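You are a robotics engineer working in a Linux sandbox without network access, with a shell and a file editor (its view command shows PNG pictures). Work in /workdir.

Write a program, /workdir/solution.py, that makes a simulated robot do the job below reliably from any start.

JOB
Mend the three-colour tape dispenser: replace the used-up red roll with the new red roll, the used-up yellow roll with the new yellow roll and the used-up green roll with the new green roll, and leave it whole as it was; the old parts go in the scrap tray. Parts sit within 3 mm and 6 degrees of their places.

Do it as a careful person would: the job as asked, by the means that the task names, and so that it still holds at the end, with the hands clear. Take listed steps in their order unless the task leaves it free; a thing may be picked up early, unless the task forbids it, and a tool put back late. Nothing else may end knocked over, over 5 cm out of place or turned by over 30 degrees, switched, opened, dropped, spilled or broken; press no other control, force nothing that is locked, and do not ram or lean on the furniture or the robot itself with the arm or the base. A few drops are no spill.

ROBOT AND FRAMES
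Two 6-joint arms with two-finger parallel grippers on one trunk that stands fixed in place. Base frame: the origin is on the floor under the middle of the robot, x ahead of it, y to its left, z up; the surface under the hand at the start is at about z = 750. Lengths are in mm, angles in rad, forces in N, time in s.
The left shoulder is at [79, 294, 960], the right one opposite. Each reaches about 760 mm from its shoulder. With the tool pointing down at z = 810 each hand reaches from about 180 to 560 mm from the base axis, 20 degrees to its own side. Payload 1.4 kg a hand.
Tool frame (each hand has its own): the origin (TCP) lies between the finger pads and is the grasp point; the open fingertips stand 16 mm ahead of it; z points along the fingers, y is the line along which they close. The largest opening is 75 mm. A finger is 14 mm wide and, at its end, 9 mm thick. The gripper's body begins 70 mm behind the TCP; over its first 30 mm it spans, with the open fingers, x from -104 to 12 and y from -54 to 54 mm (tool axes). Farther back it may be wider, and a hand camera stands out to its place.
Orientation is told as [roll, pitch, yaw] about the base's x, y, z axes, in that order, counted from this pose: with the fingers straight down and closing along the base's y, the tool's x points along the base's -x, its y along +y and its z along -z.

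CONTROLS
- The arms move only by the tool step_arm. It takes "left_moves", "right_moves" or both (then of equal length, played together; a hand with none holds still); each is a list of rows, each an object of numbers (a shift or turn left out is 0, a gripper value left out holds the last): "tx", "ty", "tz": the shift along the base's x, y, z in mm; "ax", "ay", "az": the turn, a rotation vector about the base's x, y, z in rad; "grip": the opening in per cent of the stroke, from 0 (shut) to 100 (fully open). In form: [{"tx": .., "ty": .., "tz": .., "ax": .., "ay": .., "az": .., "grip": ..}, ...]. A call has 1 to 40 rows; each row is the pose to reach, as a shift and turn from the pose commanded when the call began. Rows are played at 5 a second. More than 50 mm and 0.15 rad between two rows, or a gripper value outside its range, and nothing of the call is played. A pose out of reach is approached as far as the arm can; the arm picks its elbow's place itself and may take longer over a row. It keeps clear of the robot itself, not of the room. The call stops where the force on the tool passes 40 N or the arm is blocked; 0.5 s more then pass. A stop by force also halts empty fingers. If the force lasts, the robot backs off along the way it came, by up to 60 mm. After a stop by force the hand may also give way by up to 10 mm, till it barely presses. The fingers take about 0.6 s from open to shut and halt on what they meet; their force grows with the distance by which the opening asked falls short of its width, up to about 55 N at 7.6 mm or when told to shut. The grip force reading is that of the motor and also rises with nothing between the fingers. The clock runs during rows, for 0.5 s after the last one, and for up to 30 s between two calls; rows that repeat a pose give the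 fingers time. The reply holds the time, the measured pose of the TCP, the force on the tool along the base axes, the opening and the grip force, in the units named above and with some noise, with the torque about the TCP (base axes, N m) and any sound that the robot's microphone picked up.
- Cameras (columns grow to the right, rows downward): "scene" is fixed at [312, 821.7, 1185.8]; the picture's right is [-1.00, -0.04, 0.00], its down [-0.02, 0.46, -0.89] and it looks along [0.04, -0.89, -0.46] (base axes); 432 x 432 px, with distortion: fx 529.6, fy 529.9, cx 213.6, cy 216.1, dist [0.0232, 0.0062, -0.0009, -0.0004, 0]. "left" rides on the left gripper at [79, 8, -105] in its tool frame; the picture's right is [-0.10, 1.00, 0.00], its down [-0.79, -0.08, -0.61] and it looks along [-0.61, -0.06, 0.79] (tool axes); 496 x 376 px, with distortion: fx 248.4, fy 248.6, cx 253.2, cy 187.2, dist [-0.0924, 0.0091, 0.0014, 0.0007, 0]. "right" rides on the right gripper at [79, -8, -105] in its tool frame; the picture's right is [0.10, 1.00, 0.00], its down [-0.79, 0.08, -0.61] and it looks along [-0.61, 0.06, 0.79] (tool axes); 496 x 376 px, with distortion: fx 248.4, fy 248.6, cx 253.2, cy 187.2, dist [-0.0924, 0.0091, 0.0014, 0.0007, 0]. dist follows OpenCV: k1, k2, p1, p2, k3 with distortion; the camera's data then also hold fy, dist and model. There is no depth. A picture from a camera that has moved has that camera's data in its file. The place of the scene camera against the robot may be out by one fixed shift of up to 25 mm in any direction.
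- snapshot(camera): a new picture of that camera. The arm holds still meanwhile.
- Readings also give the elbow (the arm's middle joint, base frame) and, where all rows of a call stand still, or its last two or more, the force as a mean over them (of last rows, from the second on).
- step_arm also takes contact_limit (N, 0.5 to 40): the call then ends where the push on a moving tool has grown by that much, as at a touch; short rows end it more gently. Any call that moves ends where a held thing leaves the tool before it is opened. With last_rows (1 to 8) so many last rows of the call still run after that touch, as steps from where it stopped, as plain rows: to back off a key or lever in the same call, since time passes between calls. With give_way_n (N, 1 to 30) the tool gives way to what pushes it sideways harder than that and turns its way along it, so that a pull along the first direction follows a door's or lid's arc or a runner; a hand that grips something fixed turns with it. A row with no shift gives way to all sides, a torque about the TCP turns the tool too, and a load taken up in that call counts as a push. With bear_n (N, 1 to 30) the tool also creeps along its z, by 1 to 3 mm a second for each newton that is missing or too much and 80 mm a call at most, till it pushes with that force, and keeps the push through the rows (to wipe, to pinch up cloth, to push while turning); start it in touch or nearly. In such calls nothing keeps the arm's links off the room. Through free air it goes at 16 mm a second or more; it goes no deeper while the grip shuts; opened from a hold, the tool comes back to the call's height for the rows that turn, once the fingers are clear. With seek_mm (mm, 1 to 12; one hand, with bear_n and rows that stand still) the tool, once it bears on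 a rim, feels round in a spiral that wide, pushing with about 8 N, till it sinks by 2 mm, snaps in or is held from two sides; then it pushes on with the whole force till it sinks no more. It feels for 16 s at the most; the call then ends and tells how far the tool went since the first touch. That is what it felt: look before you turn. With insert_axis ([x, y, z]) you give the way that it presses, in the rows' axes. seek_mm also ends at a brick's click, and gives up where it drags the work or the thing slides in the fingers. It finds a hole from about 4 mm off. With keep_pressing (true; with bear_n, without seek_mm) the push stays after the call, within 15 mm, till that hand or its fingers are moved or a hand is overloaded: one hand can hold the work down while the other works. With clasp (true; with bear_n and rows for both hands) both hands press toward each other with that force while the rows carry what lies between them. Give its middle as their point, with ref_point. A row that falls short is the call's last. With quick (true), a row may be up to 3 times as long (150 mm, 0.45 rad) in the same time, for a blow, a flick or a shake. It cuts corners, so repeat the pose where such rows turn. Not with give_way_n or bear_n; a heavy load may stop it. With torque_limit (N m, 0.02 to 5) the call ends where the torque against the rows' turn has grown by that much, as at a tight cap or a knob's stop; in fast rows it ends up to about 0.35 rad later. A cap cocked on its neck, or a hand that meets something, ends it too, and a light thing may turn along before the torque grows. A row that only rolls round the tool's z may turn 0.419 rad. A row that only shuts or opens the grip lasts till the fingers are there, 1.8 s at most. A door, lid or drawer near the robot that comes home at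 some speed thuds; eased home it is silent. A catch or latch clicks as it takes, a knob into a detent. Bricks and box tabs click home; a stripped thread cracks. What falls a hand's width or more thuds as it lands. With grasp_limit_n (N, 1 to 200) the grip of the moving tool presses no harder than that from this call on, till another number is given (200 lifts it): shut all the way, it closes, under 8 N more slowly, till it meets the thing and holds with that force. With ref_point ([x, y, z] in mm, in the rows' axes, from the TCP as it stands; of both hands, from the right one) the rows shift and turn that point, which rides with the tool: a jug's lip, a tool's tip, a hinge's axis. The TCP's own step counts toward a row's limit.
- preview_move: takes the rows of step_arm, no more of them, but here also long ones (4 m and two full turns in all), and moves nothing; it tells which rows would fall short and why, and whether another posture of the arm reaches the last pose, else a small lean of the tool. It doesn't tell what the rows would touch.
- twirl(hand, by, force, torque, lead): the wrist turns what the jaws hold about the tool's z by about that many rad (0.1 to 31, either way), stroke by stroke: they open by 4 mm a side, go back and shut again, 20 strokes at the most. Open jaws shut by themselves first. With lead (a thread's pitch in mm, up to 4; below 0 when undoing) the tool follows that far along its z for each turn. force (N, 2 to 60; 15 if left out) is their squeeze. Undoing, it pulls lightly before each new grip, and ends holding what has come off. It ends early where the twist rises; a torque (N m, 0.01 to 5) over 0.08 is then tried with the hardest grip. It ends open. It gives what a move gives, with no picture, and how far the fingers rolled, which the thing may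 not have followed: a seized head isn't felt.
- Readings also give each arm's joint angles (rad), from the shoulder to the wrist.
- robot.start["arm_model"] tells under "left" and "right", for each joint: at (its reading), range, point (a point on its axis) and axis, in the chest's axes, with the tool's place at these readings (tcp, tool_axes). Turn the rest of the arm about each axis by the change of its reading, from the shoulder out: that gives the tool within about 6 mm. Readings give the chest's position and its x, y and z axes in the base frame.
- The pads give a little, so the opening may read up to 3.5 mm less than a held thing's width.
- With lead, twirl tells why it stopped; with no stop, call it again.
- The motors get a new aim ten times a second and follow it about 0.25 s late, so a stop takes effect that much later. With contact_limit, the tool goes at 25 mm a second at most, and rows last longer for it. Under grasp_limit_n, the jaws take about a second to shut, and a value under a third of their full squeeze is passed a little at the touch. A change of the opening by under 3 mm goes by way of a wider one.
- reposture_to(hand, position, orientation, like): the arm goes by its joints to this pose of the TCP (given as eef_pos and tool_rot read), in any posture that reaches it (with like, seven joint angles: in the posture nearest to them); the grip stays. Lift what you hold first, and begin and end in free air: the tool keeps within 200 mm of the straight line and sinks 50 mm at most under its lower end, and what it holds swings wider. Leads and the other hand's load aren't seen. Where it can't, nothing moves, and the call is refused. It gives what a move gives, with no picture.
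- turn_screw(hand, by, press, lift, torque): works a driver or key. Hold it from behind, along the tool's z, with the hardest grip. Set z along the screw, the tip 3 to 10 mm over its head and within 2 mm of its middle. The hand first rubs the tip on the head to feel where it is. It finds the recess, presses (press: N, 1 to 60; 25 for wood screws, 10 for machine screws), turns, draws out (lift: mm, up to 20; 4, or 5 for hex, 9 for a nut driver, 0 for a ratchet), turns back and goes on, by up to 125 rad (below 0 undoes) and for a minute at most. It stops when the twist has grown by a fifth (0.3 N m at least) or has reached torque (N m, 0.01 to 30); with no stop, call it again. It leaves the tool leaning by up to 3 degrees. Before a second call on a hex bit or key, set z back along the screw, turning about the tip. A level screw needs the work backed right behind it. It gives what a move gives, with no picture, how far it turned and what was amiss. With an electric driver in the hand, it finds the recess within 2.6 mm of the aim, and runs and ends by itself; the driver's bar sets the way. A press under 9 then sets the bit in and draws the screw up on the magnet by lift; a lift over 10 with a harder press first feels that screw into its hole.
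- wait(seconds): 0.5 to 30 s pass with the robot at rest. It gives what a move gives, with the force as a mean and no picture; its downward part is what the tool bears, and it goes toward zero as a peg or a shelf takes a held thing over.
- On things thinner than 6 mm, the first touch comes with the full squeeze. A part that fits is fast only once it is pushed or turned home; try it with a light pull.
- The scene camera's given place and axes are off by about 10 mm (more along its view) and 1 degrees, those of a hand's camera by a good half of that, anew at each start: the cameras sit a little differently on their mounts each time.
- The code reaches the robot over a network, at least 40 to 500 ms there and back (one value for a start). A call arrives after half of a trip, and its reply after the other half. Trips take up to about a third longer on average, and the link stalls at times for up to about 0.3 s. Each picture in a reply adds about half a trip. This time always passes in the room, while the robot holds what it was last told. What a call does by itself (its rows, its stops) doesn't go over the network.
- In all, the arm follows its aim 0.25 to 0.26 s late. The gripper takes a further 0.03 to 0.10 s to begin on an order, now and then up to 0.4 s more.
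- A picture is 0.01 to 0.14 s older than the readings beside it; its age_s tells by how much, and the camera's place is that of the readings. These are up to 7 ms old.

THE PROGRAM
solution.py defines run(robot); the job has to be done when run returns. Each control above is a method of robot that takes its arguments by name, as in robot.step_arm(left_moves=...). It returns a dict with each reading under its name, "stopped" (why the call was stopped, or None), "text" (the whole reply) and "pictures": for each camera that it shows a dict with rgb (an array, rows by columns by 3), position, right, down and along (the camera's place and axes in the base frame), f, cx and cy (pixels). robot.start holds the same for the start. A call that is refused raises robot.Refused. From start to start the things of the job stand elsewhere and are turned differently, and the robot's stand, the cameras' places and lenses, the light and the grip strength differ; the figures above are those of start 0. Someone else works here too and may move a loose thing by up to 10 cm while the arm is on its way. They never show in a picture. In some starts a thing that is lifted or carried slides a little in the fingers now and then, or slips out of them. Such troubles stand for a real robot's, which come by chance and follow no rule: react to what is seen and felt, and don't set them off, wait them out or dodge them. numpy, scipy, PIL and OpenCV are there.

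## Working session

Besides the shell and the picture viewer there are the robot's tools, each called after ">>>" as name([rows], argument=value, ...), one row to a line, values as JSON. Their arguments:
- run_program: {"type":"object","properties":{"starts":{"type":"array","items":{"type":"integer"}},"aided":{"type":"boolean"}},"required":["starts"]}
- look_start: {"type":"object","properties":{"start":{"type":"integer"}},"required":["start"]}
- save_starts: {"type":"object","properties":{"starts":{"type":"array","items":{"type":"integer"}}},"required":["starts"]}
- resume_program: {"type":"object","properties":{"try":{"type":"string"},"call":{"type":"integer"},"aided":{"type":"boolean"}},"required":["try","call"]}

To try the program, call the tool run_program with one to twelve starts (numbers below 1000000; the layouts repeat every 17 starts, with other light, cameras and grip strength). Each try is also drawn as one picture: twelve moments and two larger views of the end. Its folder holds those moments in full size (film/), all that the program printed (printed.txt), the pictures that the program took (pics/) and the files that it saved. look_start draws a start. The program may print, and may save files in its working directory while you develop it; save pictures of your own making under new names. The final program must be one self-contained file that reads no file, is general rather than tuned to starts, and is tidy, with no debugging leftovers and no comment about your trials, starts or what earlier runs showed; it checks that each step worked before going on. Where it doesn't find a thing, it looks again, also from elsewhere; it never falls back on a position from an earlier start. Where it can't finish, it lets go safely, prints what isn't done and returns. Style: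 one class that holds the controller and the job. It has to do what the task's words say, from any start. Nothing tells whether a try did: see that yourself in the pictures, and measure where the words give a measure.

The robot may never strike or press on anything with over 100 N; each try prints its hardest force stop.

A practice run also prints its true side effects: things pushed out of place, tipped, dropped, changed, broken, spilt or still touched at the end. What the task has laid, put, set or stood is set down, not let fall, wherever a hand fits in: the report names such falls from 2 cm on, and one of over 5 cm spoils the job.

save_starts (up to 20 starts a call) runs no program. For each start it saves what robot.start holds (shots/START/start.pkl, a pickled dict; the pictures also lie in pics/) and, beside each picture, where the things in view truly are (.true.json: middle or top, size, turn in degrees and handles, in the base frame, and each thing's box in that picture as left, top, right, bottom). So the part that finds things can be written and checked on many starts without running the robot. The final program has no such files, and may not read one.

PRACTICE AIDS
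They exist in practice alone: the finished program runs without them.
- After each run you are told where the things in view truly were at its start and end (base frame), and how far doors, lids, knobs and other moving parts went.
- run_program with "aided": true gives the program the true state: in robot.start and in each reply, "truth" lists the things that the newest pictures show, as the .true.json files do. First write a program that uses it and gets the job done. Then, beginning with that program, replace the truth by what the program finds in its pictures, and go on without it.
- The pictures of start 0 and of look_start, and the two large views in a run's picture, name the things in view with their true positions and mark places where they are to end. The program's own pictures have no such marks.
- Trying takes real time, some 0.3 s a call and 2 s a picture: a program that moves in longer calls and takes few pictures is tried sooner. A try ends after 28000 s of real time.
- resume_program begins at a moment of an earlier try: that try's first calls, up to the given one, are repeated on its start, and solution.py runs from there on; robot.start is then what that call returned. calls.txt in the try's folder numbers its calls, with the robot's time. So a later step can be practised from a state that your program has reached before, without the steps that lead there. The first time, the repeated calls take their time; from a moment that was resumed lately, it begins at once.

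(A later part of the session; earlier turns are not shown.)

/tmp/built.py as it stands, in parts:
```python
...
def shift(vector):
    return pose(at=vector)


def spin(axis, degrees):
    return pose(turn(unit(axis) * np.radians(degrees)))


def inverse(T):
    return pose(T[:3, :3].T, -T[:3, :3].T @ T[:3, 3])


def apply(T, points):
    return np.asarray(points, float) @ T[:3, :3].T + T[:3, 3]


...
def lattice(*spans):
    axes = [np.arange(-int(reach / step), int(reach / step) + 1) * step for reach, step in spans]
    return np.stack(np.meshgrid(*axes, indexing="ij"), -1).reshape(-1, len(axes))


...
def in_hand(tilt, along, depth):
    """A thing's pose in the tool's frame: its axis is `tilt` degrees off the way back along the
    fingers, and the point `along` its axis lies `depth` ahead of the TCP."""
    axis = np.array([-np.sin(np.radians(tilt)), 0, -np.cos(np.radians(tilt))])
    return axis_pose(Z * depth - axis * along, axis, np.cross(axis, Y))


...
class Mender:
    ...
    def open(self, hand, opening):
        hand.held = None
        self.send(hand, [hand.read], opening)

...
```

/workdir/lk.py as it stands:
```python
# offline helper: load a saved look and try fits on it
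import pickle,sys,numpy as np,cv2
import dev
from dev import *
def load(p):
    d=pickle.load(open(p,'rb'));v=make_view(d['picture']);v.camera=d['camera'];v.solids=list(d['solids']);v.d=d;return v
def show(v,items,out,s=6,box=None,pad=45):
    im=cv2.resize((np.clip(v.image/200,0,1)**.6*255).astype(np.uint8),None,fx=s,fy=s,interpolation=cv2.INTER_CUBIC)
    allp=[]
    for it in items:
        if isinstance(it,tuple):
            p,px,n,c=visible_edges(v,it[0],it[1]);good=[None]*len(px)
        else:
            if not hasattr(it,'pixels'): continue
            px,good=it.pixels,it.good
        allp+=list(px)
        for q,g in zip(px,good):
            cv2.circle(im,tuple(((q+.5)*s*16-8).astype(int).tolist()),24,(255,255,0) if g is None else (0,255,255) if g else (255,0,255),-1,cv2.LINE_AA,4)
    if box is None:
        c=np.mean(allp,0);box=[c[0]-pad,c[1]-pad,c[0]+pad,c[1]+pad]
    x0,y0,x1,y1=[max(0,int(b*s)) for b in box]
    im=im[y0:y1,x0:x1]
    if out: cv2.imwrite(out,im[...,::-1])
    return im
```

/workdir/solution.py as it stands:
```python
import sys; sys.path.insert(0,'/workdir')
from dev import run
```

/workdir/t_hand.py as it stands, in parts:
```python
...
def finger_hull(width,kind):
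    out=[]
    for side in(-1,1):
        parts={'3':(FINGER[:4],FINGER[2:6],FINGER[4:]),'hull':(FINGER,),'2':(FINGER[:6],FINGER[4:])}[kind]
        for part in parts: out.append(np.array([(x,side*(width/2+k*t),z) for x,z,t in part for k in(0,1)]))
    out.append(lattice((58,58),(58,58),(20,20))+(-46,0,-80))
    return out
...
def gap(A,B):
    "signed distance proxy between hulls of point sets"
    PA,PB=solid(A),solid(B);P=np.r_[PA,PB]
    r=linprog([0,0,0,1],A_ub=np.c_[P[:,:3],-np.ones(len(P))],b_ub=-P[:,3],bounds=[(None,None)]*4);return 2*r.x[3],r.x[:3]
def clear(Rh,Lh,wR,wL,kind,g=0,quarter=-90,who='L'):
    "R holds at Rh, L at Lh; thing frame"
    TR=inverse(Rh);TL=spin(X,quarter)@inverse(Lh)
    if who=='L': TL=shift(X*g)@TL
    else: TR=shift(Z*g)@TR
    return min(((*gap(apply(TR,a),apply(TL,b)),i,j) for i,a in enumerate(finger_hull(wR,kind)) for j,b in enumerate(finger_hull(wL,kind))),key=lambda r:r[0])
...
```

View /workdir/v/a.jpg

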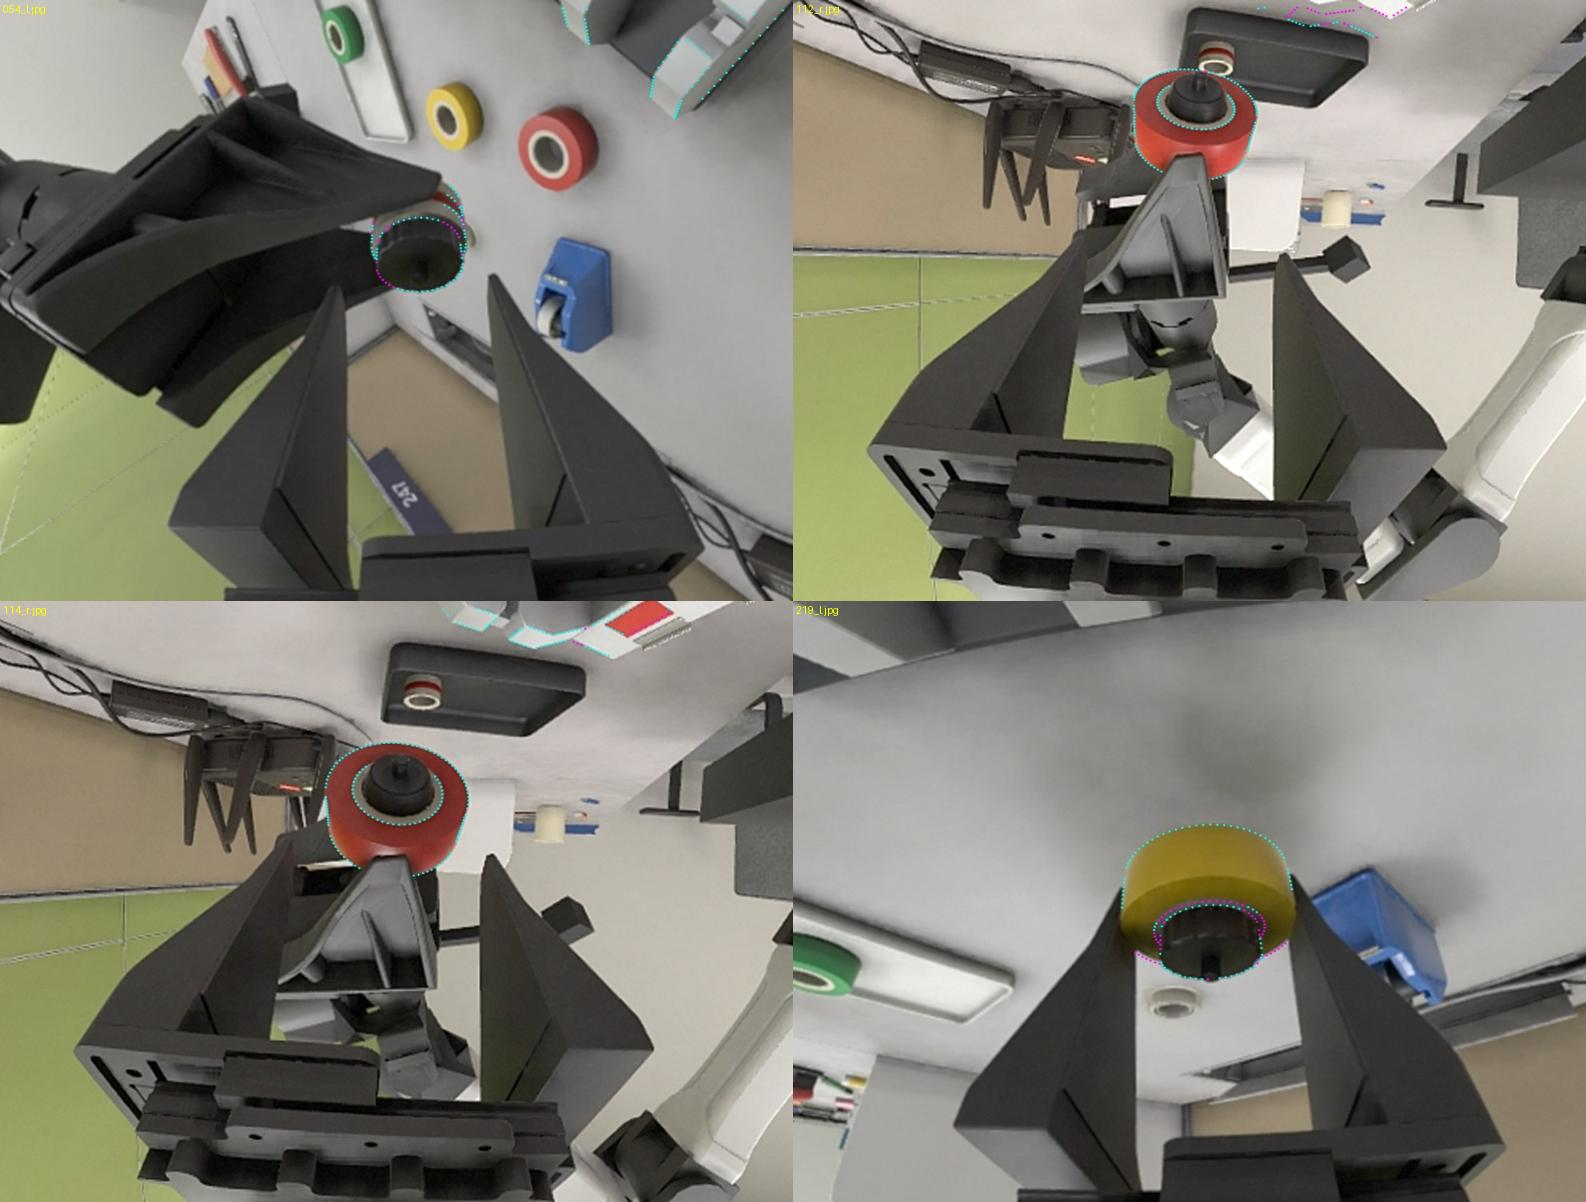

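```bash
cd /workdir && python3 - <<'EOF'
from t_hand import *
def hold(T,d): return shift(d)@T
print('core: rows tilt of L, cols quarter')
for rt,ra in((113,-2),(119,0),(125,2)):
    Rh=shift((-2,0,0.5))@in_hand(rt,ra,9)
    for lt in(10,17,25,32):
        print(rt,lt,[round(min(clear(Rh,in_hand(lt,0,12),33.4,47,'hull',g,q)[0] for g in(0,)),1) for q in(-120,-110,-100,-90,-80,-70,-60)])
print('roll')
for rt,ra in((113,-2),(125,2)):
    Rh=in_hand(rt,ra,9)
    for lt in(17,25,32):
        print(rt,lt,[round(clear(Rh,in_hand(lt,0,12),69,53,'hull',0,q)[0],1) for q in(-120,-110,-100,-90,-80,-70,-60)])
print('bay clearance')
for rt,ra in((107,-3),(113,-3),(113,-2),(116,-1),(119,0),(125,2)):
  o=[]
  for w in(34,48,54,66):
    for side in (0,16):
      T=spin(X,side)@inverse(in_hand(rt,ra,9))
      walls=[lattice((7.35,7.35),(50,50),(20,20))+(s*27,0,-8) for s in(-1,1)]
      o.append([round(min(gap(apply(T,a),b)[0] for a in finger_hull(w,'hull')),1) for b in walls])
  print(rt,ra,o)
EOF
```

```text
core: rows tilt of L, cols quarter
113 10 [np.float64(-5.9), np.float64(-3.3), np.float64(-3.4), np.float64(-5.2), np.float64(-5.6), np.float64(-5.9), np.float64(-5.9)]
113 17 [np.float64(-6.3), np.float64(-4.8), np.float64(-2.0), np.float64(-2.9), np.float64(-4.9), np.float64(-5.3), np.float64(-5.7)]
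113 25 [np.float64(-6.7), np.float64(-6.3), np.float64(-4.3), np.float64(-1.4), np.float64(-2.8), np.float64(-4.7), np.float64(-5.3)]
113 32 [np.float64(-6.8), np.float64(-6.7), np.float64(-6.2), np.float64(-4.0), np.float64(-0.9), np.float64(-3.4), np.float64(-4.8)]
119 10 [np.float64(-5.6), np.float64(-2.9), np.float64(-2.2), np.float64(-4.4), np.float64(-5.4), np.float64(-5.7), np.float64(-5.8)]
119 17 [np.float64(-6.1), np.float64(-4.4), np.float64(-1.4), np.float64(-2.2), np.float64(-4.4), np.float64(-5.2), np.float64(-5.6)]
119 25 [np.float64(-6.5), np.float64(-6.0), np.float64(-3.6), np.float64(-0.4), np.float64(-2.3), np.float64(-4.6), np.float64(-5.2)]
119 32 [np.float64(-6.7), np.float64(-6.5), np.float64(-5.4), np.float64(-2.8), np.float64(-0.4), np.float64(-3.1), np.float64(-4.7)]
125 10 [np.float64(-5.5), np.float64(-2.7), np.float64(-1.2), np.float64(-3.8), np.float64(-5.2), np.float64(-5.6), np.float64(-5.7)]
125 17 [np.float64(-6.0), np.float64(-4.1), np.float64(-0.9), np.float64(-1.5), np.float64(-4.0), np.float64(-5.1), np.float64(-5.5)]
125 25 [np.float64(-6.4), np.float64(-5.7), np.float64(-3.0), np.float64(0.5), np.float64(-2.0), np.float64(-4.4), np.float64(-5.1)]
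125 32 [np.float64(-6.6), np.float64(-6.3), np.float64(-4.8), np.float64(-1.9), np.float64(-0.1), np.float64(-3.0), np.float64(-4.6)]
roll
113 17 [np.float64(2.6), np.float64(5.2), np.float64(8.9), np.float64(6.4), np.float64(4.3), np.float64(2.7), np.float64(1.6)]
113 25 [np.float64(0.5), np.float64(2.3), np.float64(5.0), np.float64(8.8), np.float64(7.8), np.float64(5.5), np.float64(3.8)]
113 32 [np.float64(-1.3), np.float64(-0.1), np.float64(1.8), np.float64(4.6), np.float64(8.3), np.float64(8.1), np.float64(5.8)]
125 17 [np.float64(3.6), np.float64(6.8), np.float64(11.0), np.float64(8.9), np.float64(5.9), np.float64(3.7), np.float64(2.0)]
125 25 [np.float64(1.5), np.float64(4.0), np.float64(7.5), np.float64(12.2), np.float64(9.4), np.float64(6.5), np.float64(4.3)]
125 32 [np.float64(-0.3), np.float64(1.6), np.float64(4.4), np.float64(8.3), np.float64(12.5), np.float64(9.0), np.float64(6.3)]
bay clearance
107 -3 [[np.float64(5.3), np.float64(3.0)], [np.float64(2.8), np.float64(-0.2)], [np.float64(5.3), np.float64(3.0)], [np.float64(2.2), np.float64(-1.1)], [np.float64(5.3), np.float64(3.0)], [np.float64(2.0), np.float64(-1.5)], [np.float64(5.3), np.float64(3.0)], [np.float64(1.7), np.float64(-2.2)]]
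113 -3 [[np.float64(3.6), np.float64(5.0)], [np.float64(0.5), np.float64(2.2)], [np.float64(3.6), np.float64(5.0)], [np.float64(-0.2), np.float64(1.4)], [np.float64(3.6), np.float64(5.0)], [np.float64(-0.5), np.float64(1.1)], [np.float64(3.6), np.float64(5.0)], [np.float64(-0.9), np.float64(0.4)]]
113 -2 [[np.float64(4.4), np.float64(4.2)], [np.float64(1.2), np.float64(1.4)], [np.float64(4.4), np.float64(4.2)], [np.float64(0.5), np.float64(0.7)], [np.float64(4.4), np.float64(4.2)], [np.float64(0.3), np.float64(0.3)], [np.float64(4.4), np.float64(4.2)], [np.float64(-0.1), np.float64(-0.3)]]
116 -1 [[np.float64(4.3), np.float64(4.4)], [np.float64(0.8), np.float64(1.9)], [np.float64(4.3), np.float64(4.4)], [np.float64(0.0), np.float64(1.2)], [np.float64(4.3), np.float64(4.4)], [np.float64(-0.3), np.float64(0.9)], [np.float64(4.3), np.float64(4.4)], [np.float64(-0.7), np.float64(0.3)]]
119 0 [[np.float64(4.1), np.float64(4.5)], [np.float64(0.3), np.float64(2.2)], [np.float64(4.1), np.float64(4.5)], [np.float64(-0.5), np.float64(1.6)], [np.float64(4.1), np.float64(4.5)], [np.float64(-0.9), np.float64(1.3)], [np.float64(4.1), np.float64(4.5)], [np.float64(-1.3), np.float64(0.8)]]
125 2 [[np.float64(3.6), np.float64(4.6)], [np.float64(-0.8), np.float64(2.8)], [np.float64(3.6), np.float64(4.6)], [np.float64(-1.7), np.float64(2.4)], [np.float64(3.6), np.float64(4.6)], [np.float64(-2.1), np.float64(2.2)], [np.float64(3.6), np.float64(4.6)], [np.float64(-2.6), np.float64(1.8)]]
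```

```bash
cd /workdir && grep -rh "heard" runs/*/printed.txt runs/*/log.txt 2>/dev/null | cut -c1-220 | sort | uniq -c | head -20; grep -rl "heard" runs/*/*.txt; ./C 15 67 74 "up red" spindle| cut -c1-330; python3 - <<'EOF'
import pickle
c=pickle.load(open('/workdir/runs/015_start12/calls.pkl','rb'))
print(c[69][2]['text'][:1500]); print([k for k in c[69][2]])
EOF
```

```text
      1 [183 t327] !! step_arm None ['heard: pop']
      1 [70 t160] !! step_arm None ['heard: pop']
runs/015_start12/log.txt
67 snapshot [('ribbed spindle', [461.0, 257.0, 827.0], 179), ('ribbed spindle', [314.0, 35.0, 795.0], 90), ('ribbed spindle', [279.0, -7.0, 795.0], 90), ('used-up red roll', [461.0, 257.0, 827.0], 179)]
68 t158 l4 [  1.6   0.  -38.9] gNone | L [462.  259.5 808.7] F[-2  0  0] w33.4 R [ 326.4 -339.   973.1] F[0 0 0] w49.3 
69 t160 l4 [  0.1  -1.9 -19.8] gNone | L [469.1 257.2 798.3] F[-1  0  5] w33.8 R [ 326.5 -339.   973.1] F[0 0 0] w49.3 
70 t160 l1 [-7.   0.4 -9.4] gNone | L [460.  258.3 782.5] F[0 0 2] w33.8 R [ 326.5 -339.   973.1] F[0 0 0] w49.3 
71 t161 l1 [ 2.1 -0.7  6.4] gNone | L [460.1 257.2 783.4] F[ 4  0 -2] w33.5 R [ 326.5 -339.   973.2] F[ 1  0 -2] w49.3 
72 t162 l1 [2.  0.4 5.5] gNone | L [458.5 258.1 785.9] F[ 0  0 -2] w33.5 R [ 326.5 -339.1  973.2] F[0 0 0] w49.3 
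73 t163 l1 [0. 0. 0.] g67 | L [456.5 258.2 786. ] F[0 0 0] w49.4 R [ 326.5 -339.1  973.2] F[0 1 0] w49.3 
74 t165 l5 [-1.2  0.1 49.6] gNone | L [455.6 257.7 835.6] F[-2  0 -1] w49.4 R [ 326.5 -339.1  973.3] F[0 0 0] w49.3 
t: 160.4
left_eef_pos: [460.0, 258.3, 782.5]
left_tool_rot: [-0.005, -0.344, -0.112]
left_force: [-0.4, -0.2, 1.5]
left_moment: [0.06, -0.02, 0.0]
left_gripper_width: 33.8
left_gripper_force: 8.0
left_joint angles: [0.101, 0.581, 0.0, 1.901, 0.316, 1.562, -0.01]
left_elbow: [222.4, 286.8, 1181.8]
right_eef_pos: [326.5, -339.0, 973.1]
right_tool_rot: [-0.007, -0.177, -0.194]
right_force: [-0.2, -0.5, -0.4]
right_moment: [0.0, 0.02, 0.0]
right_gripper_width: 49.3
right_gripper_force: 0.0
right_joint angles: [-0.143, -0.007, 0.0, 1.843, 1.129, 1.588, 0.051]
right_elbow: [78.1, -304.7, 1224.3]
left joints allow a turn about the tool's z of: [2.094, -2.094]
chest position: [0.2, 0.1, 960.1]
chest axes: [[1.0, 0.0, 0.0], [0.0, 1.0, 0.0], [0.0, 0.0, 1.0]]
heard: pop
['stopped', 'text', 't', 'left_eef_pos', 'left_tool_rot', 'left_force', 'left_moment', 'left_gripper_width', 'left_gripper_force', 'left_joint angles', 'left_elbow', 'right_eef_pos', 'right_tool_rot', 'right_force', 'right_moment', 'right_gripper_width', 'right_gripper_force', 'right_joint angles', 'right_elbow', "left joints allow a turn about the tool's z of", 'chest position', 'chest axes', 'heard', 'truth']
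```

```bash
cd /workdir && ./C 15 181 193 "up yel" | cut -c1-130; ./C 15 196 211 "yellow roll" spindle | cut -c1-230;  ./C 15 98 110 "red roll" spindle | cut -c1-230; ./C 15 123 140 "red roll" spindle | cut -c1-330; ls runs; for r in runs/00*; do echo $r $(wc -l < $r/calls.txt) $(ls $r | tr '\n' ' '); done
```

```text
181 snapshot [('used-up yellow roll', [368.0, 301.0, 827.0], 178)]
182 t326 l4 [  2.    0.2 -39.3] gNone | L [370.1 301.7 807.3] F[ 1 -1  2] w33.5 R [ 329.2 -341.   974.2] F[-1  1 -1] w48.8 
183 t327 l4 [ -0.1  -1.5 -19.2] gNone | L [370.1 301.4 787.9] F[0 0 1] w33.5 R [ 329.2 -341.1  974.3] F[ 0 -1 -1] w48.8 
184 t328 l1 [0. 0. 0.] g67 | L [369.9 301.5 787.5] F[-1 -1  1] w49.6 R [ 329.3 -341.1  974.3] F[ 0  0 -1] w48.8 
185 t330 l5 [-1.7 -0.  49.5] gNone | L [367.  301.7 834.3] F[ 0  1 -2] w49.6 R [ 329.3 -341.1  974.4] F[ 0  0 -1] w48.8 
186 t331 l1 [ 0.8 -1.3 22.5] g67 | L [366.6 300.8 857.5] F[-2  0 -1] w49.6 R [ 329.3 -341.2  974.4] F[ 0 -1  0] w48.8 
187 snapshot [('used-up yellow roll', [371.0, 302.0, 763.0], 180)]
188 t334 l4 [  3.    0.3 -34.2] gNone | L [372.5 300.6 827.1] F[ 0 -1  2] w49.6 R [ 329.4 -341.2  974.5] F[ 0  0 -1] w48.8 
189 t335 l2 [ -2.8   0.6 -17.5] gNone | L [370.  301.5 809.9] F[ 0 -1  1] w49.6 R [ 329.4 -341.2  974.5] F[1 0 0] w48.8 
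190 t336 l2 [ 0.  -0.3 -8.3] gNone | L [370.4 301.1 801.4] F[0 0 0] w49.6 R [ 329.4 -341.2  974.5] F[0 0 1] w48.8 
191 t338 l1 [0. 0. 0.] g0 | L [369.1 301.2 799.5] F[ 0 -1  1] w28.8 R [ 329.4 -341.1  974.4] F[ 0  1 -1] w48.8 
192 t340 l5 [-1.5 -0.  49.5] gNone | L [366.6 301.2 844.7] F[ 0 -1 -3] w28.8 R [ 329.5 -341.1  974.4] F[0 0 0] w48.8 
193 snapshot [('used-up yellow roll', [369.0, 301.0, 763.0], 180)]
196 t348 l3 [ -2.7  -1.6 -30.4] gNone | L [437.7 -24.2 827.7] F[0 1 0] w28.8 R [ 329.5 -341.2  974.6] F[0 0 0] w48.8 
197 snapshot [('ribbed spindle', [349.0, 76.0, 795.0], 90), ('ribbed spindle', [439.0, -18.0, 804.0], 177), ('ribbed spindle', [279.0, -7.0, 795.0], 90), ('yellow roll', [440.0, -21.0, 759.0], 0), ('used-up yellow roll', [369.0, 3
198 t350 l1 [-1.8 -1.6 -7.5] gNone | L [437.1 -27.  822.2] F[ 1 -1  0] w28.8 R [ 329.6 -341.3  974.7] F[1 0 0] w48.8 
199 t351 l1 [-0.7  1.6 -5. ] gNone | L [435.1 -25.4 815.8] F[0 1 1] w28.8 R [ 329.6 -341.3  974.7] F[ 0  0 -1] w48.8 
200 t352 l1 [ 1.3 -0.   1.4] gNone | L [435.6 -24.9 815.7] F[0 0 0] w28.8 R [ 329.6 -341.3  974.7] F[ 1  0 -1] w48.8 
201 t353 l1 [ 0.8 -0.5  1.5] gNone | L [437.4 -25.5 818.6] F[ 2 -3  0] w28.8 R [ 329.6 -341.3  974.7] F[ 0  1 -1] w48.8 
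202 t354 l1 [-1.   0.1 -1.4] gNone | L [434.6 -24.1 812.3] F[ 2 -1  1] w28.8 R [ 329.6 -341.3  974.7] F[ 0  1 -1] w48.8 
203 t355 l1 [ 1.9 -1.4 -3.1] gNone | L [435.5 -25.6 812. ] F[ 3 -2  2] w28.8 R [ 329.6 -341.3  974.7] F[ 0  0 -1] w48.8 
204 t356 l2 [  1.1   0.1 -10.7] gNone | L [438.6 -27.4 805.5] F[0 1 0] w28.8 R [ 329.6 -341.3  974.8] F[ 0  1 -1] w48.8 
205 t357 l1 [-2.   1.9 -4.2] gNone | L [436.3 -26.8 798.9] F[ 4 -3  1] w28.8 R [ 329.6 -341.3  974.8] F[ 0  0 -1] w48.8 
206 t358 l1 [0.3 1.3 2.4] gNone | L [437.7 -24.8 798.7] F[-1  0  1] w28.8 R [ 329.6 -341.4  974.8] F[0 0 0] w48.8 
207 t358 l1 [-1.1 -0.7  2.6] gNone | L [437.  -25.2 799.1] F[-1  0 -1] w28.8 R [ 329.6 -341.4  974.8] F[0 1 0] w48.8 
208 t360 l1 [0. 0. 0.] g63 | L [435.7 -24.5 798.3] F[-1  0 -1] w47.1 R [ 329.7 -341.4  974.8] F[0 0 0] w48.8 
209 t361 l3 [-0.3  0.3 29.9] gNone | L [434.2 -22.7 825.9] F[0 0 0] w47.1 R [ 329.7 -341.4  974.8] F[0 1 0] w48.8 
210 t362 l2 [ 2.2 -2.1  1.9] g93 | L [437.5 -26.3 831.1] F[ 4 -4  0] w70.0 R [ 329.7 -341.4  974.9] F[1 0 1] w48.8 
211 snapshot [('ribbed spindle', [349.0, 76.0, 795.0], 90), ('ribbed spindle', [437.0, -20.0, 774.0], 177), ('ribbed spindle', [279.0, -7.0, 795.0], 90), ('yellow roll', [438.0, -19.0, 759.0], 0), ('used-up yellow roll', [369.0, 3
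98 snapshot [('ribbed spindle', [437.0, -21.0, 774.0], 178), ('ribbed spindle', [314.0, 35.0, 795.0], 90), ('ribbed spindle', [279.0, -7.0, 795.0], 90), ('red roll', [437.0, -21.0, 759.0], 0), ('used-up red roll', [459.0, 259.0, 7
99 t198 l4 [ -2.    2.  -35.5] gNone | L [434.8 -26.  804.8] F[ 0 -1  1] w69.4 R [ 326.6 -339.4  974. ] F[ 0  0 -1] w49.3 
100 t199 l3 [ -0.3   0.6 -22.9] gNone | L [435.1 -25.4 781.2] F[0 0 2] w69.4 R [ 326.7 -339.4  974. ] F[0 0 0] w49.3 
101 t200 l2 [-0.5 -0.1 -7.3] gNone | L [433.6 -24.8 773. ] F[-2  3  1] w69.4 R [ 326.7 -339.5  974. ] F[1 1 0] w49.3 
102 t201 l1 [ 1.  -0.7  0.9] gNone | L [435.4 -24.8 772.2] F[-3  1  1] w69.4 R [ 326.7 -339.4  974. ] F[0 0 1] w49.3 
103 t202 l1 [-0.8 -0.7  1.7] gNone | L [434.  -26.7 772.8] F[-1  0  0] w69.4 R [ 326.7 -339.5  974. ] F[ 0  0 -1] w49.3 
104 t203 l1 [0.6 1.2 1.1] gNone | L [434.7 -25.3 772.9] F[ 1 -1 -1] w69.4 R [ 326.7 -339.5  974. ] F[0 0 1] w49.3 
105 t205 l1 [0. 0. 0.] g0 | L [434.5 -25.1 773.8] F[1 0 0] w52.5 R [ 326.7 -339.5  974.1] F[1 0 0] w49.3 
106 t206 l5 [-0.6  0.5 49.7] gNone | L [431.1 -23.1 814.9] F[-1  0 -1] w52.5 R [ 326.7 -339.5  974.1] F[ 0  0 -1] w49.3 
107 snapshot [('ribbed spindle', [434.0, -19.0, 801.0], 179), ('ribbed spindle', [314.0, 35.0, 795.0], 90), ('ribbed spindle', [279.0, -7.0, 795.0], 90), ('red roll', [433.0, -19.0, 800.0], 1), ('used-up red roll', [459.0, 259.0, 
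108 t211 l14 [-30.6  73.9  99.2] gNone | L [404.8  50.7 923.4] F[0 0 1] w52.5 R [ 326.7 -339.6  974.2] F[0 0 0] w49.3 
109 t212 l1 [-3.9  0.1 -9.5] gNone | L [399.2  51.1 912. ] F[-3 -1 -1] w52.5 R [ 326.7 -339.5  974.2] F[ 0 -1 -1] w49.3 
110 snapshot [('ribbed spindle', [398.0, 45.0, 904.0], 125), ('ribbed spindle', [314.0, 35.0, 795.0], 90), ('ribbed spindle', [279.0, -7.0, 795.0], 90), ('red roll', [398.0, 44.0, 903.0], 55), ('used-up red roll', [459.0, 259.0, 7
123 snapshot [('ribbed spindle', [399.0, 45.0, 903.0], 125), ('ribbed spindle', [314.0, 35.0, 795.0], 90), ('ribbed spindle', [279.0, -7.0, 795.0], 90), ('red roll', [398.0, 44.0, 903.0], 55), ('used-up red roll', [459.0, 259.0, 763.0], 180), ('tape spindle', [572.0, -13.0, 787.0], 90)]
124 t239 r9 [-51.   35.1 -48.3] gNone | L [339.3 336.  971. ] F[0 0 0] w68.4 R [345.   74.9 862.3] F[0 0 1] w52.5 
125 snapshot [('ribbed spindle', [350.0, 77.0, 851.0], 91), ('ribbed spindle', [314.0, 35.0, 795.0], 90), ('ribbed spindle', [279.0, -7.0, 795.0], 90), ('red roll', [349.0, 76.0, 851.0], 89), ('used-up red roll', [459.0, 259.0, 763.0], 180), ('tape spindle', [572.0, -13.0, 787.0], 90)]
126 t241 r2 [ -1.   -2.  -17.6] gNone | L [339.3 336.  971. ] F[1 0 0] w68.4 R [342.5  72.5 844.2] F[0 1 0] w52.5 
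127 snapshot [('ribbed spindle', [348.0, 73.0, 832.0], 90), ('ribbed spindle', [314.0, 35.0, 795.0], 90), ('ribbed spindle', [279.0, -7.0, 795.0], 90), ('red roll', [347.0, 72.0, 833.0], 90), ('used-up red roll', [459.0, 259.0, 763.0], 180), ('tape spindle', [572.0, -13.0, 787.0], 90)]
128 t243 r1 [ 1.   1.9 -4.8] gNone | L [339.2 336.1 971. ] F[0 0 0] w68.4 R [343.7  74.1 839.9] F[0 0 0] w52.5 
129 t244 r1 [-1.3 -0.4 -3.8] gNone | L [339.2 336.1 971. ] F[1 0 0] w68.4 R [342.5  74.  835.1] F[2 3 0] w52.5 
130 t244 r1 [-0.1 -0.3  1. ] gNone | L [339.2 336.1 971. ] F[ 0 -1  0] w68.4 R [342.4  73.7 834.8] F[1 2 0] w52.5 
131 t245 r1 [ 0.  -0.   1.3] gNone | L [339.2 336.1 970.9] F[1 0 0] w68.4 R [342.4  73.8 834.9] F[ 0 -1 -1] w52.5 
132 t246 r1 [ 0.  -0.1  1.2] gNone | L [339.1 336.1 970.9] F[0 1 0] w68.4 R [342.1  73.9 835. ] F[ 1  1 -1] w52.5 
133 t247 r1 [ 0.2  0.1 -6.8] gNone | L [339.1 336.1 970.9] F[ 0 -1  0] w68.4 R [342.   73.3 830.9] F[-3 -4 -1] w52.5 
134 t248 r2 [  0.4   0.8 -12.7] gNone | L [339.1 336.1 970.9] F[0 0 1] w68.4 R [343.4  74.  819.3] F[1 2 0] w52.5 
135 t249 r3 [ -0.9   0.2 -13. ] gNone | L [339.1 336.1 970.9] F[1 0 0] w68.4 R [342.7  74.7 806.6] F[-1  0  0] w52.5 
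136 t250 r1 [ 1.   1.  -0.3] gNone | L [339.1 336.1 970.9] F[ 0 -1  0] w68.4 R [343.   75.1 806.4] F[-1 -1  0] w52.5 
137 snapshot [('ribbed spindle', [349.0, 76.0, 795.0], 90), ('ribbed spindle', [314.0, 35.0, 795.0], 90), ('ribbed spindle', [279.0, -7.0, 795.0], 90), ('red roll', [348.0, 75.0, 795.0], 90), ('used-up red roll', [459.0, 259.0, 763.0], 180), ('tape spindle', [572.0, -13.0, 787.0], 90)]
138 t252 r1 [0. 0. 0.] g88 | L [339.  336.1 970.9] F[ 0  0 -1] w68.4 R [343.4  75.6 806.9] F[-1 -1  0] w66.7 
139 t254 r5 [-0.2 -0.3 49.8] gNone | L [339.  336.1 970.9] F[-1  0  0] w68.4 R [343.   75.1 849.7] F[ 0  0 -1] w66.7 
140 snapshot [('ribbed spindle', [349.0, 76.0, 795.0], 90), ('ribbed spindle', [314.0, 35.0, 795.0], 90), ('ribbed spindle', [279.0, -7.0, 795.0], 90), ('red roll', [348.0, 75.0, 795.0], 90), ('used-up red roll', [459.0, 259.0, 763.0], 180), ('tape spindle', [572.0, -13.0, 787.0], 90)]
002_start0
003_start8
004_start8
005_start4
005_start8
006_start3
007_start0
007_start14
007_start8
008_start0
008_start14
008_start8
009_start12
010_start12
011_start6
012_start12
013_start12
014_start12
015_start12
runs/002_start0 7 calls.txt film film.png log.pkl pics printed.txt solution.py
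runs/003_start8 26 calls.txt film film.png log.pkl pics printed.txt solution.py
runs/004_start8 23 calls.txt film film.png log.pkl pics printed.txt solution.py
runs/005_start4 35 calls.txt film film.png log.pkl pics printed.txt solution.py
runs/005_start8 47 calls.txt film film.png log.pkl pics printed.txt solution.py
runs/006_start3 56 calls.txt film film.png log.pkl pics printed.txt solution.py
runs/007_start0 calls.pkl dbg film film.png log.txt pics printed.txt solution.py
runs/007_start14 calls.pkl dbg film film.png log.txt pics printed.txt solution.py
runs/007_start8 calls.pkl dbg film film.png log.txt pics printed.txt solution.py
runs/008_start0 22 calls.pkl calls.txt dbg film film.png log.txt pics printed.txt solution.py
runs/008_start14 26 calls.pkl calls.txt dbg film film.png log.txt pics printed.txt solution.py
runs/008_start8 27 calls.pkl calls.txt dbg film film.png log.txt pics printed.txt solution.py
runs/009_start12 34 calls.pkl calls.txt dbg film film.png log.txt pics printed.txt solution.pybash: runs/007_start0/calls.txt: No such file or directory
bash: runs/007_start14/calls.txt: No such file or directory
bash: runs/007_start8/calls.txt: No such file or directory
```

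```bash
cd /workdir && cat lg.py | head -30; python3 - <<'EOF'
import pickle,glob,re
for f in sorted(glob.glob('/workdir/runs/00[2-6]*/log.pkl')):
    L=pickle.load(open(f,'rb'));print(f,len(L),type(L[0]))
    for i,e in enumerate(L):
        s=str(e)
        m=re.findall(r"'heard': [^,]*",s)
        if m: print('  ',i,m)
EOF
cat runs/006_start3/solution.py | head -80; cut -c1-200 runs/006_start3/printed.txt | head -60
```

```text
import pickle,sys
L=pickle.load(open(sys.argv[1]+'/log.pkl','rb'))
for i in map(int,sys.argv[2:]):
    t=L[i-1][1]['text']
    print('##',i,'\n'.join(l for l in t.split('\n') if not any(k in l for k in('chest','elbow','moment'))))
/workdir/runs/002_start0/log.pkl 7 <class 'tuple'>
/workdir/runs/003_start8/log.pkl 26 <class 'tuple'>
   7 ["'heard': 'pop'"]
   9 ["'heard': 'snap'"]
/workdir/runs/004_start8/log.pkl 9 <class 'tuple'>
   3 ["'heard': 'crack'"]
/workdir/runs/005_start4/log.pkl 35 <class 'tuple'>
/workdir/runs/005_start8/log.pkl 47 <class 'tuple'>
/workdir/runs/006_start3/log.pkl 56 <class 'tuple'>
import sys; sys.path.insert(0,'/workdir')
from base import *
def run(robot):
    b=B(robot); b.kin(); h='right'
    import io,contextlib
    with contextlib.redirect_stdout(io.StringIO()):
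        p=np.array([400,0,900.]);R=tool(80,25)
        b.jmove(h,p,R)
        for ax in (0,1,2):
            e=np.eye(3)[ax]
            for k in (1,2,3,4,5,6,5,4,3,2,1,0,-1,0,1):
                b.move(h,p+e*k,hold=0)
        b.keep(robot.wait(seconds=3),'wait')
        for k in range(3):
            b.move(h,p+[0,0,30],step=10,hold=1); b.move(h,p,step=10,hold=0); b.keep(robot.wait(seconds=1),'wait')
    b.save()
```

```bash
cd /workdir && cat runs/003_start8/solution.py; python3 - <<'EOF'
import pickle,glob,re
L=pickle.load(open('/workdir/runs/003_start8/log.pkl','rb'))
for i,(tag,r) in enumerate(L[:26]):
    print(i,tag,r.get('t'),r.get('right_eef_pos'),r.get('right_gripper_width'),r.get('right_gripper_force'),r.get('heard'),[(t['name'][:9],t['centre'],t['tilt']) for t in r.get('truth',[]) if 'ribbed' in t['name'] or 'up red' in t['name']][:4] if tag and 'snap' in str(tag) or 't' not in r else '')
EOF
for r in 004_start8 005_start8; do cat runs/$r/solution.py | head -50; done
```

```text
import sys,os
sys.path.insert(0,'/workdir')
from base import *
def run(robot):
    b=B(robot)
    try:
        c=np.array(tr(robot.start,'used-up red roll')['centre'])
        psi=np.radians(tr(robot.start,'three-colour tape dispenser')['yaw'])
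        R=Rz(psi)@R0
        b.move('right',[300,-250,980])
        b.move('left',c+[0,0,120],R)
        b.snap('left')
        b.move('left',c+[0,0,40],grip=75); b.snap('left')
        b.move('left',c+[0,0,6],contact_limit=10); b.snap('left')
        r=b.move('left',grip=0,hold=4); b.snap('left')
        b.move('left',c+[0,0,30],step=8); show(b.snap('left'),'red','spindle')
        b.move('left',c+[0,0,130]); show(b.snap('left'),'red','spindle')
        b.move('left',[380,100,930],Rz(-np.pi/2)@R0)
        b.move('right',[330,-20,930],Rz(0.7)@R0)
        b.snap('right'); b.snap('scene')
        b.move('right',[300,-250,980],R0)
        b.move('left',[400,220,860],frame([0,-1,0],[0,0,1]))
        show(b.snap('left'),'red','spindle'); b.snap('scene')
        b.move('left',[400,220,950],frame([1,0,0],[0,0,1]))
        b.move('left',[400,220,950],frame([1,0,0],[0,1,0]))
        b.move('left',[450,220,950],frame([1,0,0],[0,0.5,-1]))
        show(b.snap('left'),'red','spindle'); b.snap('scene')
    finally: b.save()
import sys,os
sys.path.insert(0,'/workdir')
from base import *
def run(robot):
    b=B(robot); b.kin()
    try:
        b.jmove('left',[400,150,930],frame([1,-.3,0],[0,0,1]))
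        show(b.snap('left'),'used-up red','spindle')
        b.jmove('right',[330,-50,930],frame([0,1,0],[0,0,1]))
        b.snap('right')
        b.jmove('right',[300,-250,980],R0)
        b.jmove('left',[400,100,950],frame([0,-1,0],[0,0,-1]))
        show(b.snap('left'),'used-up red','spindle'); b.snap('scene')
        b.keep(robot.wait(seconds=5))
        show(b.snap('left'),'used-up red','spindle')
        b.jmove('right',[400,-30,950],frame([0,1,0],[0,0,1]))
        b.snap('right')
    finally: b.save()
import sys,os
sys.path.insert(0,'/workdir')
from base import *
def run(robot):
    b=B(robot); b.kin()
    try:
        c=np.array(tr(robot.start,'used-up yellow roll')['centre'])
        u=tr(robot.start,'three-colour tape dispenser')['yaw']+180
        b.jmove('left',[300,330,980],R0)
        for psi,lean,side,off in [(0,0,0,(0,0,110)),(0,0,0,(30,0,60)),(0,20,0,(0,0,70)),(0,-15,0,(70,0,90)),(-40,0,0,(20,-20,80)),(-80,0,0,(0,-30,80)),
                                  (45,10,0,(20,20,80)),(u,0,0,(-20,40,80)),(u,25,0,(-20,20,70)),(u,25,20,(-20,20,70)),(u,25,-20,(-20,20,70)),(u,35,0,(-20,-60,60)),(u+35,0,0,(-50,30,80))]:
            if b.jmove('right',c+off,tool(psi,lean,side)): b.snap('right')
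        b.jmove('right',[330,-160,900],R0)
        for g in(100,70,45,20,0):
            b.move('right',grip=g,hold=3); b.snap('right')
        b.jmove('right',[400,-60,900],tool(0),grip=60)
        b.jmove('left',[420,100,930],tool(-90,45)); b.snap('left')
        b.jmove('left',[420,60,900],tool(-90,45)); b.snap('left')
        b.jmove('right',[400,-60,900],tool(60)); b.snap('left')
        b.jmove('right',[400,-60,900],tool(90,30)); b.snap('left'); b.snap('right'); b.snap('scene')
    finally: b.save()Traceback (most recent call last):
  File "<stdin>", line 3, in <module>
ValueError: too many values to unpack (expected 2)
```

```bash
cd /workdir && python3 - <<'EOF'
import pickle,glob,re
for run in('003_start8','004_start8'):
  L=pickle.load(open(f'/workdir/runs/{run}/log.pkl','rb'))
  for i,e in enumerate(L[:26]):
    r=e[1]
    if 't' in r: print(i,r['t'],r['left_eef_pos'],r['left_tool_rot'],r['left_gripper_width'],r['left_gripper_force'],r['left_force'],r.get('heard'))
    else: print(i,[(t['name'][:9],t['centre'],t['tilt']) for t in r.get('truth',[]) if ('ribbed' in t['name'] and t['centre'][2]!=795) or 'up red' in t['name']])
EOF
```

```text
0 1.7 [312.0, 119.3, 981.8] [-0.007, -0.004, -0.002] 75.2 0.1 [0.2, -0.8, 0.1] None
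1 5.4 [385.0, 42.4, 916.7] [0.0, -0.002, -1.442] 75.2 0.1 [-1.4, 0.6, 0.3] None
2 [('used-up r', [385.0, 41.0, 795.0], 90)]
3 7.6 [385.1, 40.1, 838.2] [0.004, -0.005, -1.447] 56.1 0.2 [-0.6, 0.2, 1.5] None
4 [('used-up r', [385.0, 41.0, 795.0], 90)]
5 10.6 [386.1, 40.1, 810.9] [0.003, -0.007, -1.447] 56.1 0.1 [0.3, 0.8, 5.4] None
6 [('used-up r', [385.0, 41.0, 795.0], 90)]
7 13.2 [380.6, 42.2, 812.0] [-0.014, 0.004, -1.44] 31.3 50.8 [0.7, -0.9, 5.9] pop
8 [('used-up r', [385.0, 42.0, 795.0], 90)]
9 15.4 [380.1, 42.8, 817.6] [-0.019, 0.009, -1.442] 31.3 51.1 [-0.8, -0.1, -1.8] snap
10 [('ribbed sp', [385.0, 41.0, 799.0], 90), ('used-up r', [385.0, 41.0, 799.0], 90)]
11 17.7 [383.9, 40.2, 923.9] [-0.007, -0.003, -1.445] 31.3 51.3 [-0.2, 0.3, 0.0] None
12 [('ribbed sp', [389.0, 39.0, 905.0], 89), ('used-up r', [389.0, 39.0, 905.0], 89)]
13 19.7 [380.9, 100.1, 928.2] [-0.005, 0.005, -1.565] 31.3 51.1 [-0.6, 0.4, -0.5] None
14 21.6 [380.7, 99.8, 928.3] [-0.005, 0.005, -1.567] 31.3 51.6 [2.2, -1.0, 0.3] None
15 [('ribbed sp', [384.0, 98.0, 910.0], 90), ('used-up r', [384.0, 98.0, 910.0], 90)]
16 [('ribbed sp', [384.0, 98.0, 910.0], 90), ('used-up r', [384.0, 98.0, 910.0], 90)]
17 25.2 [380.2, 100.1, 927.9] [-0.007, 0.005, -1.566] 31.3 51.0 [1.4, -0.7, 0.0] None
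18 26.8 [392.0, 108.0, 917.9] [-0.218, -0.005, -1.323] 31.3 50.6 [-1.8, 1.0, -0.8] None
19 [('ribbed sp', [394.0, 103.0, 901.0], 89), ('used-up r', [394.0, 103.0, 901.0], 89)]
20 [('ribbed sp', [395.0, 103.0, 901.0], 89), ('used-up r', [395.0, 103.0, 901.0], 89)]
21 31.8 [382.0, 114.0, 1009.9] [-0.251, 0.04, 0.253] 31.3 51.3 [0.3, -0.2, -0.1] None
22 35.3 [382.2, 113.5, 1012.5] [-1.517, 0.248, 0.05] 31.3 50.7 [0.9, 0.3, 1.3] None
23 36.5 [383.2, 113.6, 1012.4] [-1.532, 0.252, 0.051] 31.3 51.3 [-0.2, 1.8, 1.9] None
24 [('ribbed sp', [410.0, 91.0, 1001.0], 105), ('used-up r', [410.0, 91.0, 1001.0], 105)]
25 [('ribbed sp', [410.0, 91.0, 1001.0], 105), ('used-up r', [410.0, 91.0, 1001.0], 105)]
0 [('ribbed sp', [383.0, 99.0, 910.0], 89), ('used-up r', [383.0, 97.0, 911.0], 89)]
1 [('ribbed sp', [383.0, 99.0, 910.0], 89), ('used-up r', [383.0, 97.0, 911.0], 89)]
2 21.6 [380.1, 99.1, 929.2] [-0.011, 0.002, -1.569] 31.0 51.2 [0.2, -0.2, 1.2] None
3 26.7 [400.8, 100.7, 949.0] [-1.503, -1.566, -0.054] 25.2 50.8 [1.3, 0.6, 0.6] crack
4 [('ribbed sp', [456.0, 59.0, 769.0], 0), ('used-up r', [416.0, 77.0, 952.0], 4)]
5 [('ribbed sp', [456.0, 59.0, 769.0], 0), ('used-up r', [416.0, 77.0, 952.0], 4)]
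6 33.6 [400.7, 100.7, 949.1] [-1.508, -1.566, -0.049] 25.2 50.8 [1.5, -0.2, -0.8] None
7 [('ribbed sp', [456.0, 59.0, 769.0], 0), ('used-up r', [416.0, 77.0, 952.0], 4)]
8 [('ribbed sp', [456.0, 59.0, 769.0], 0), ('used-up r', [416.0, 77.0, 952.0], 4)]
```

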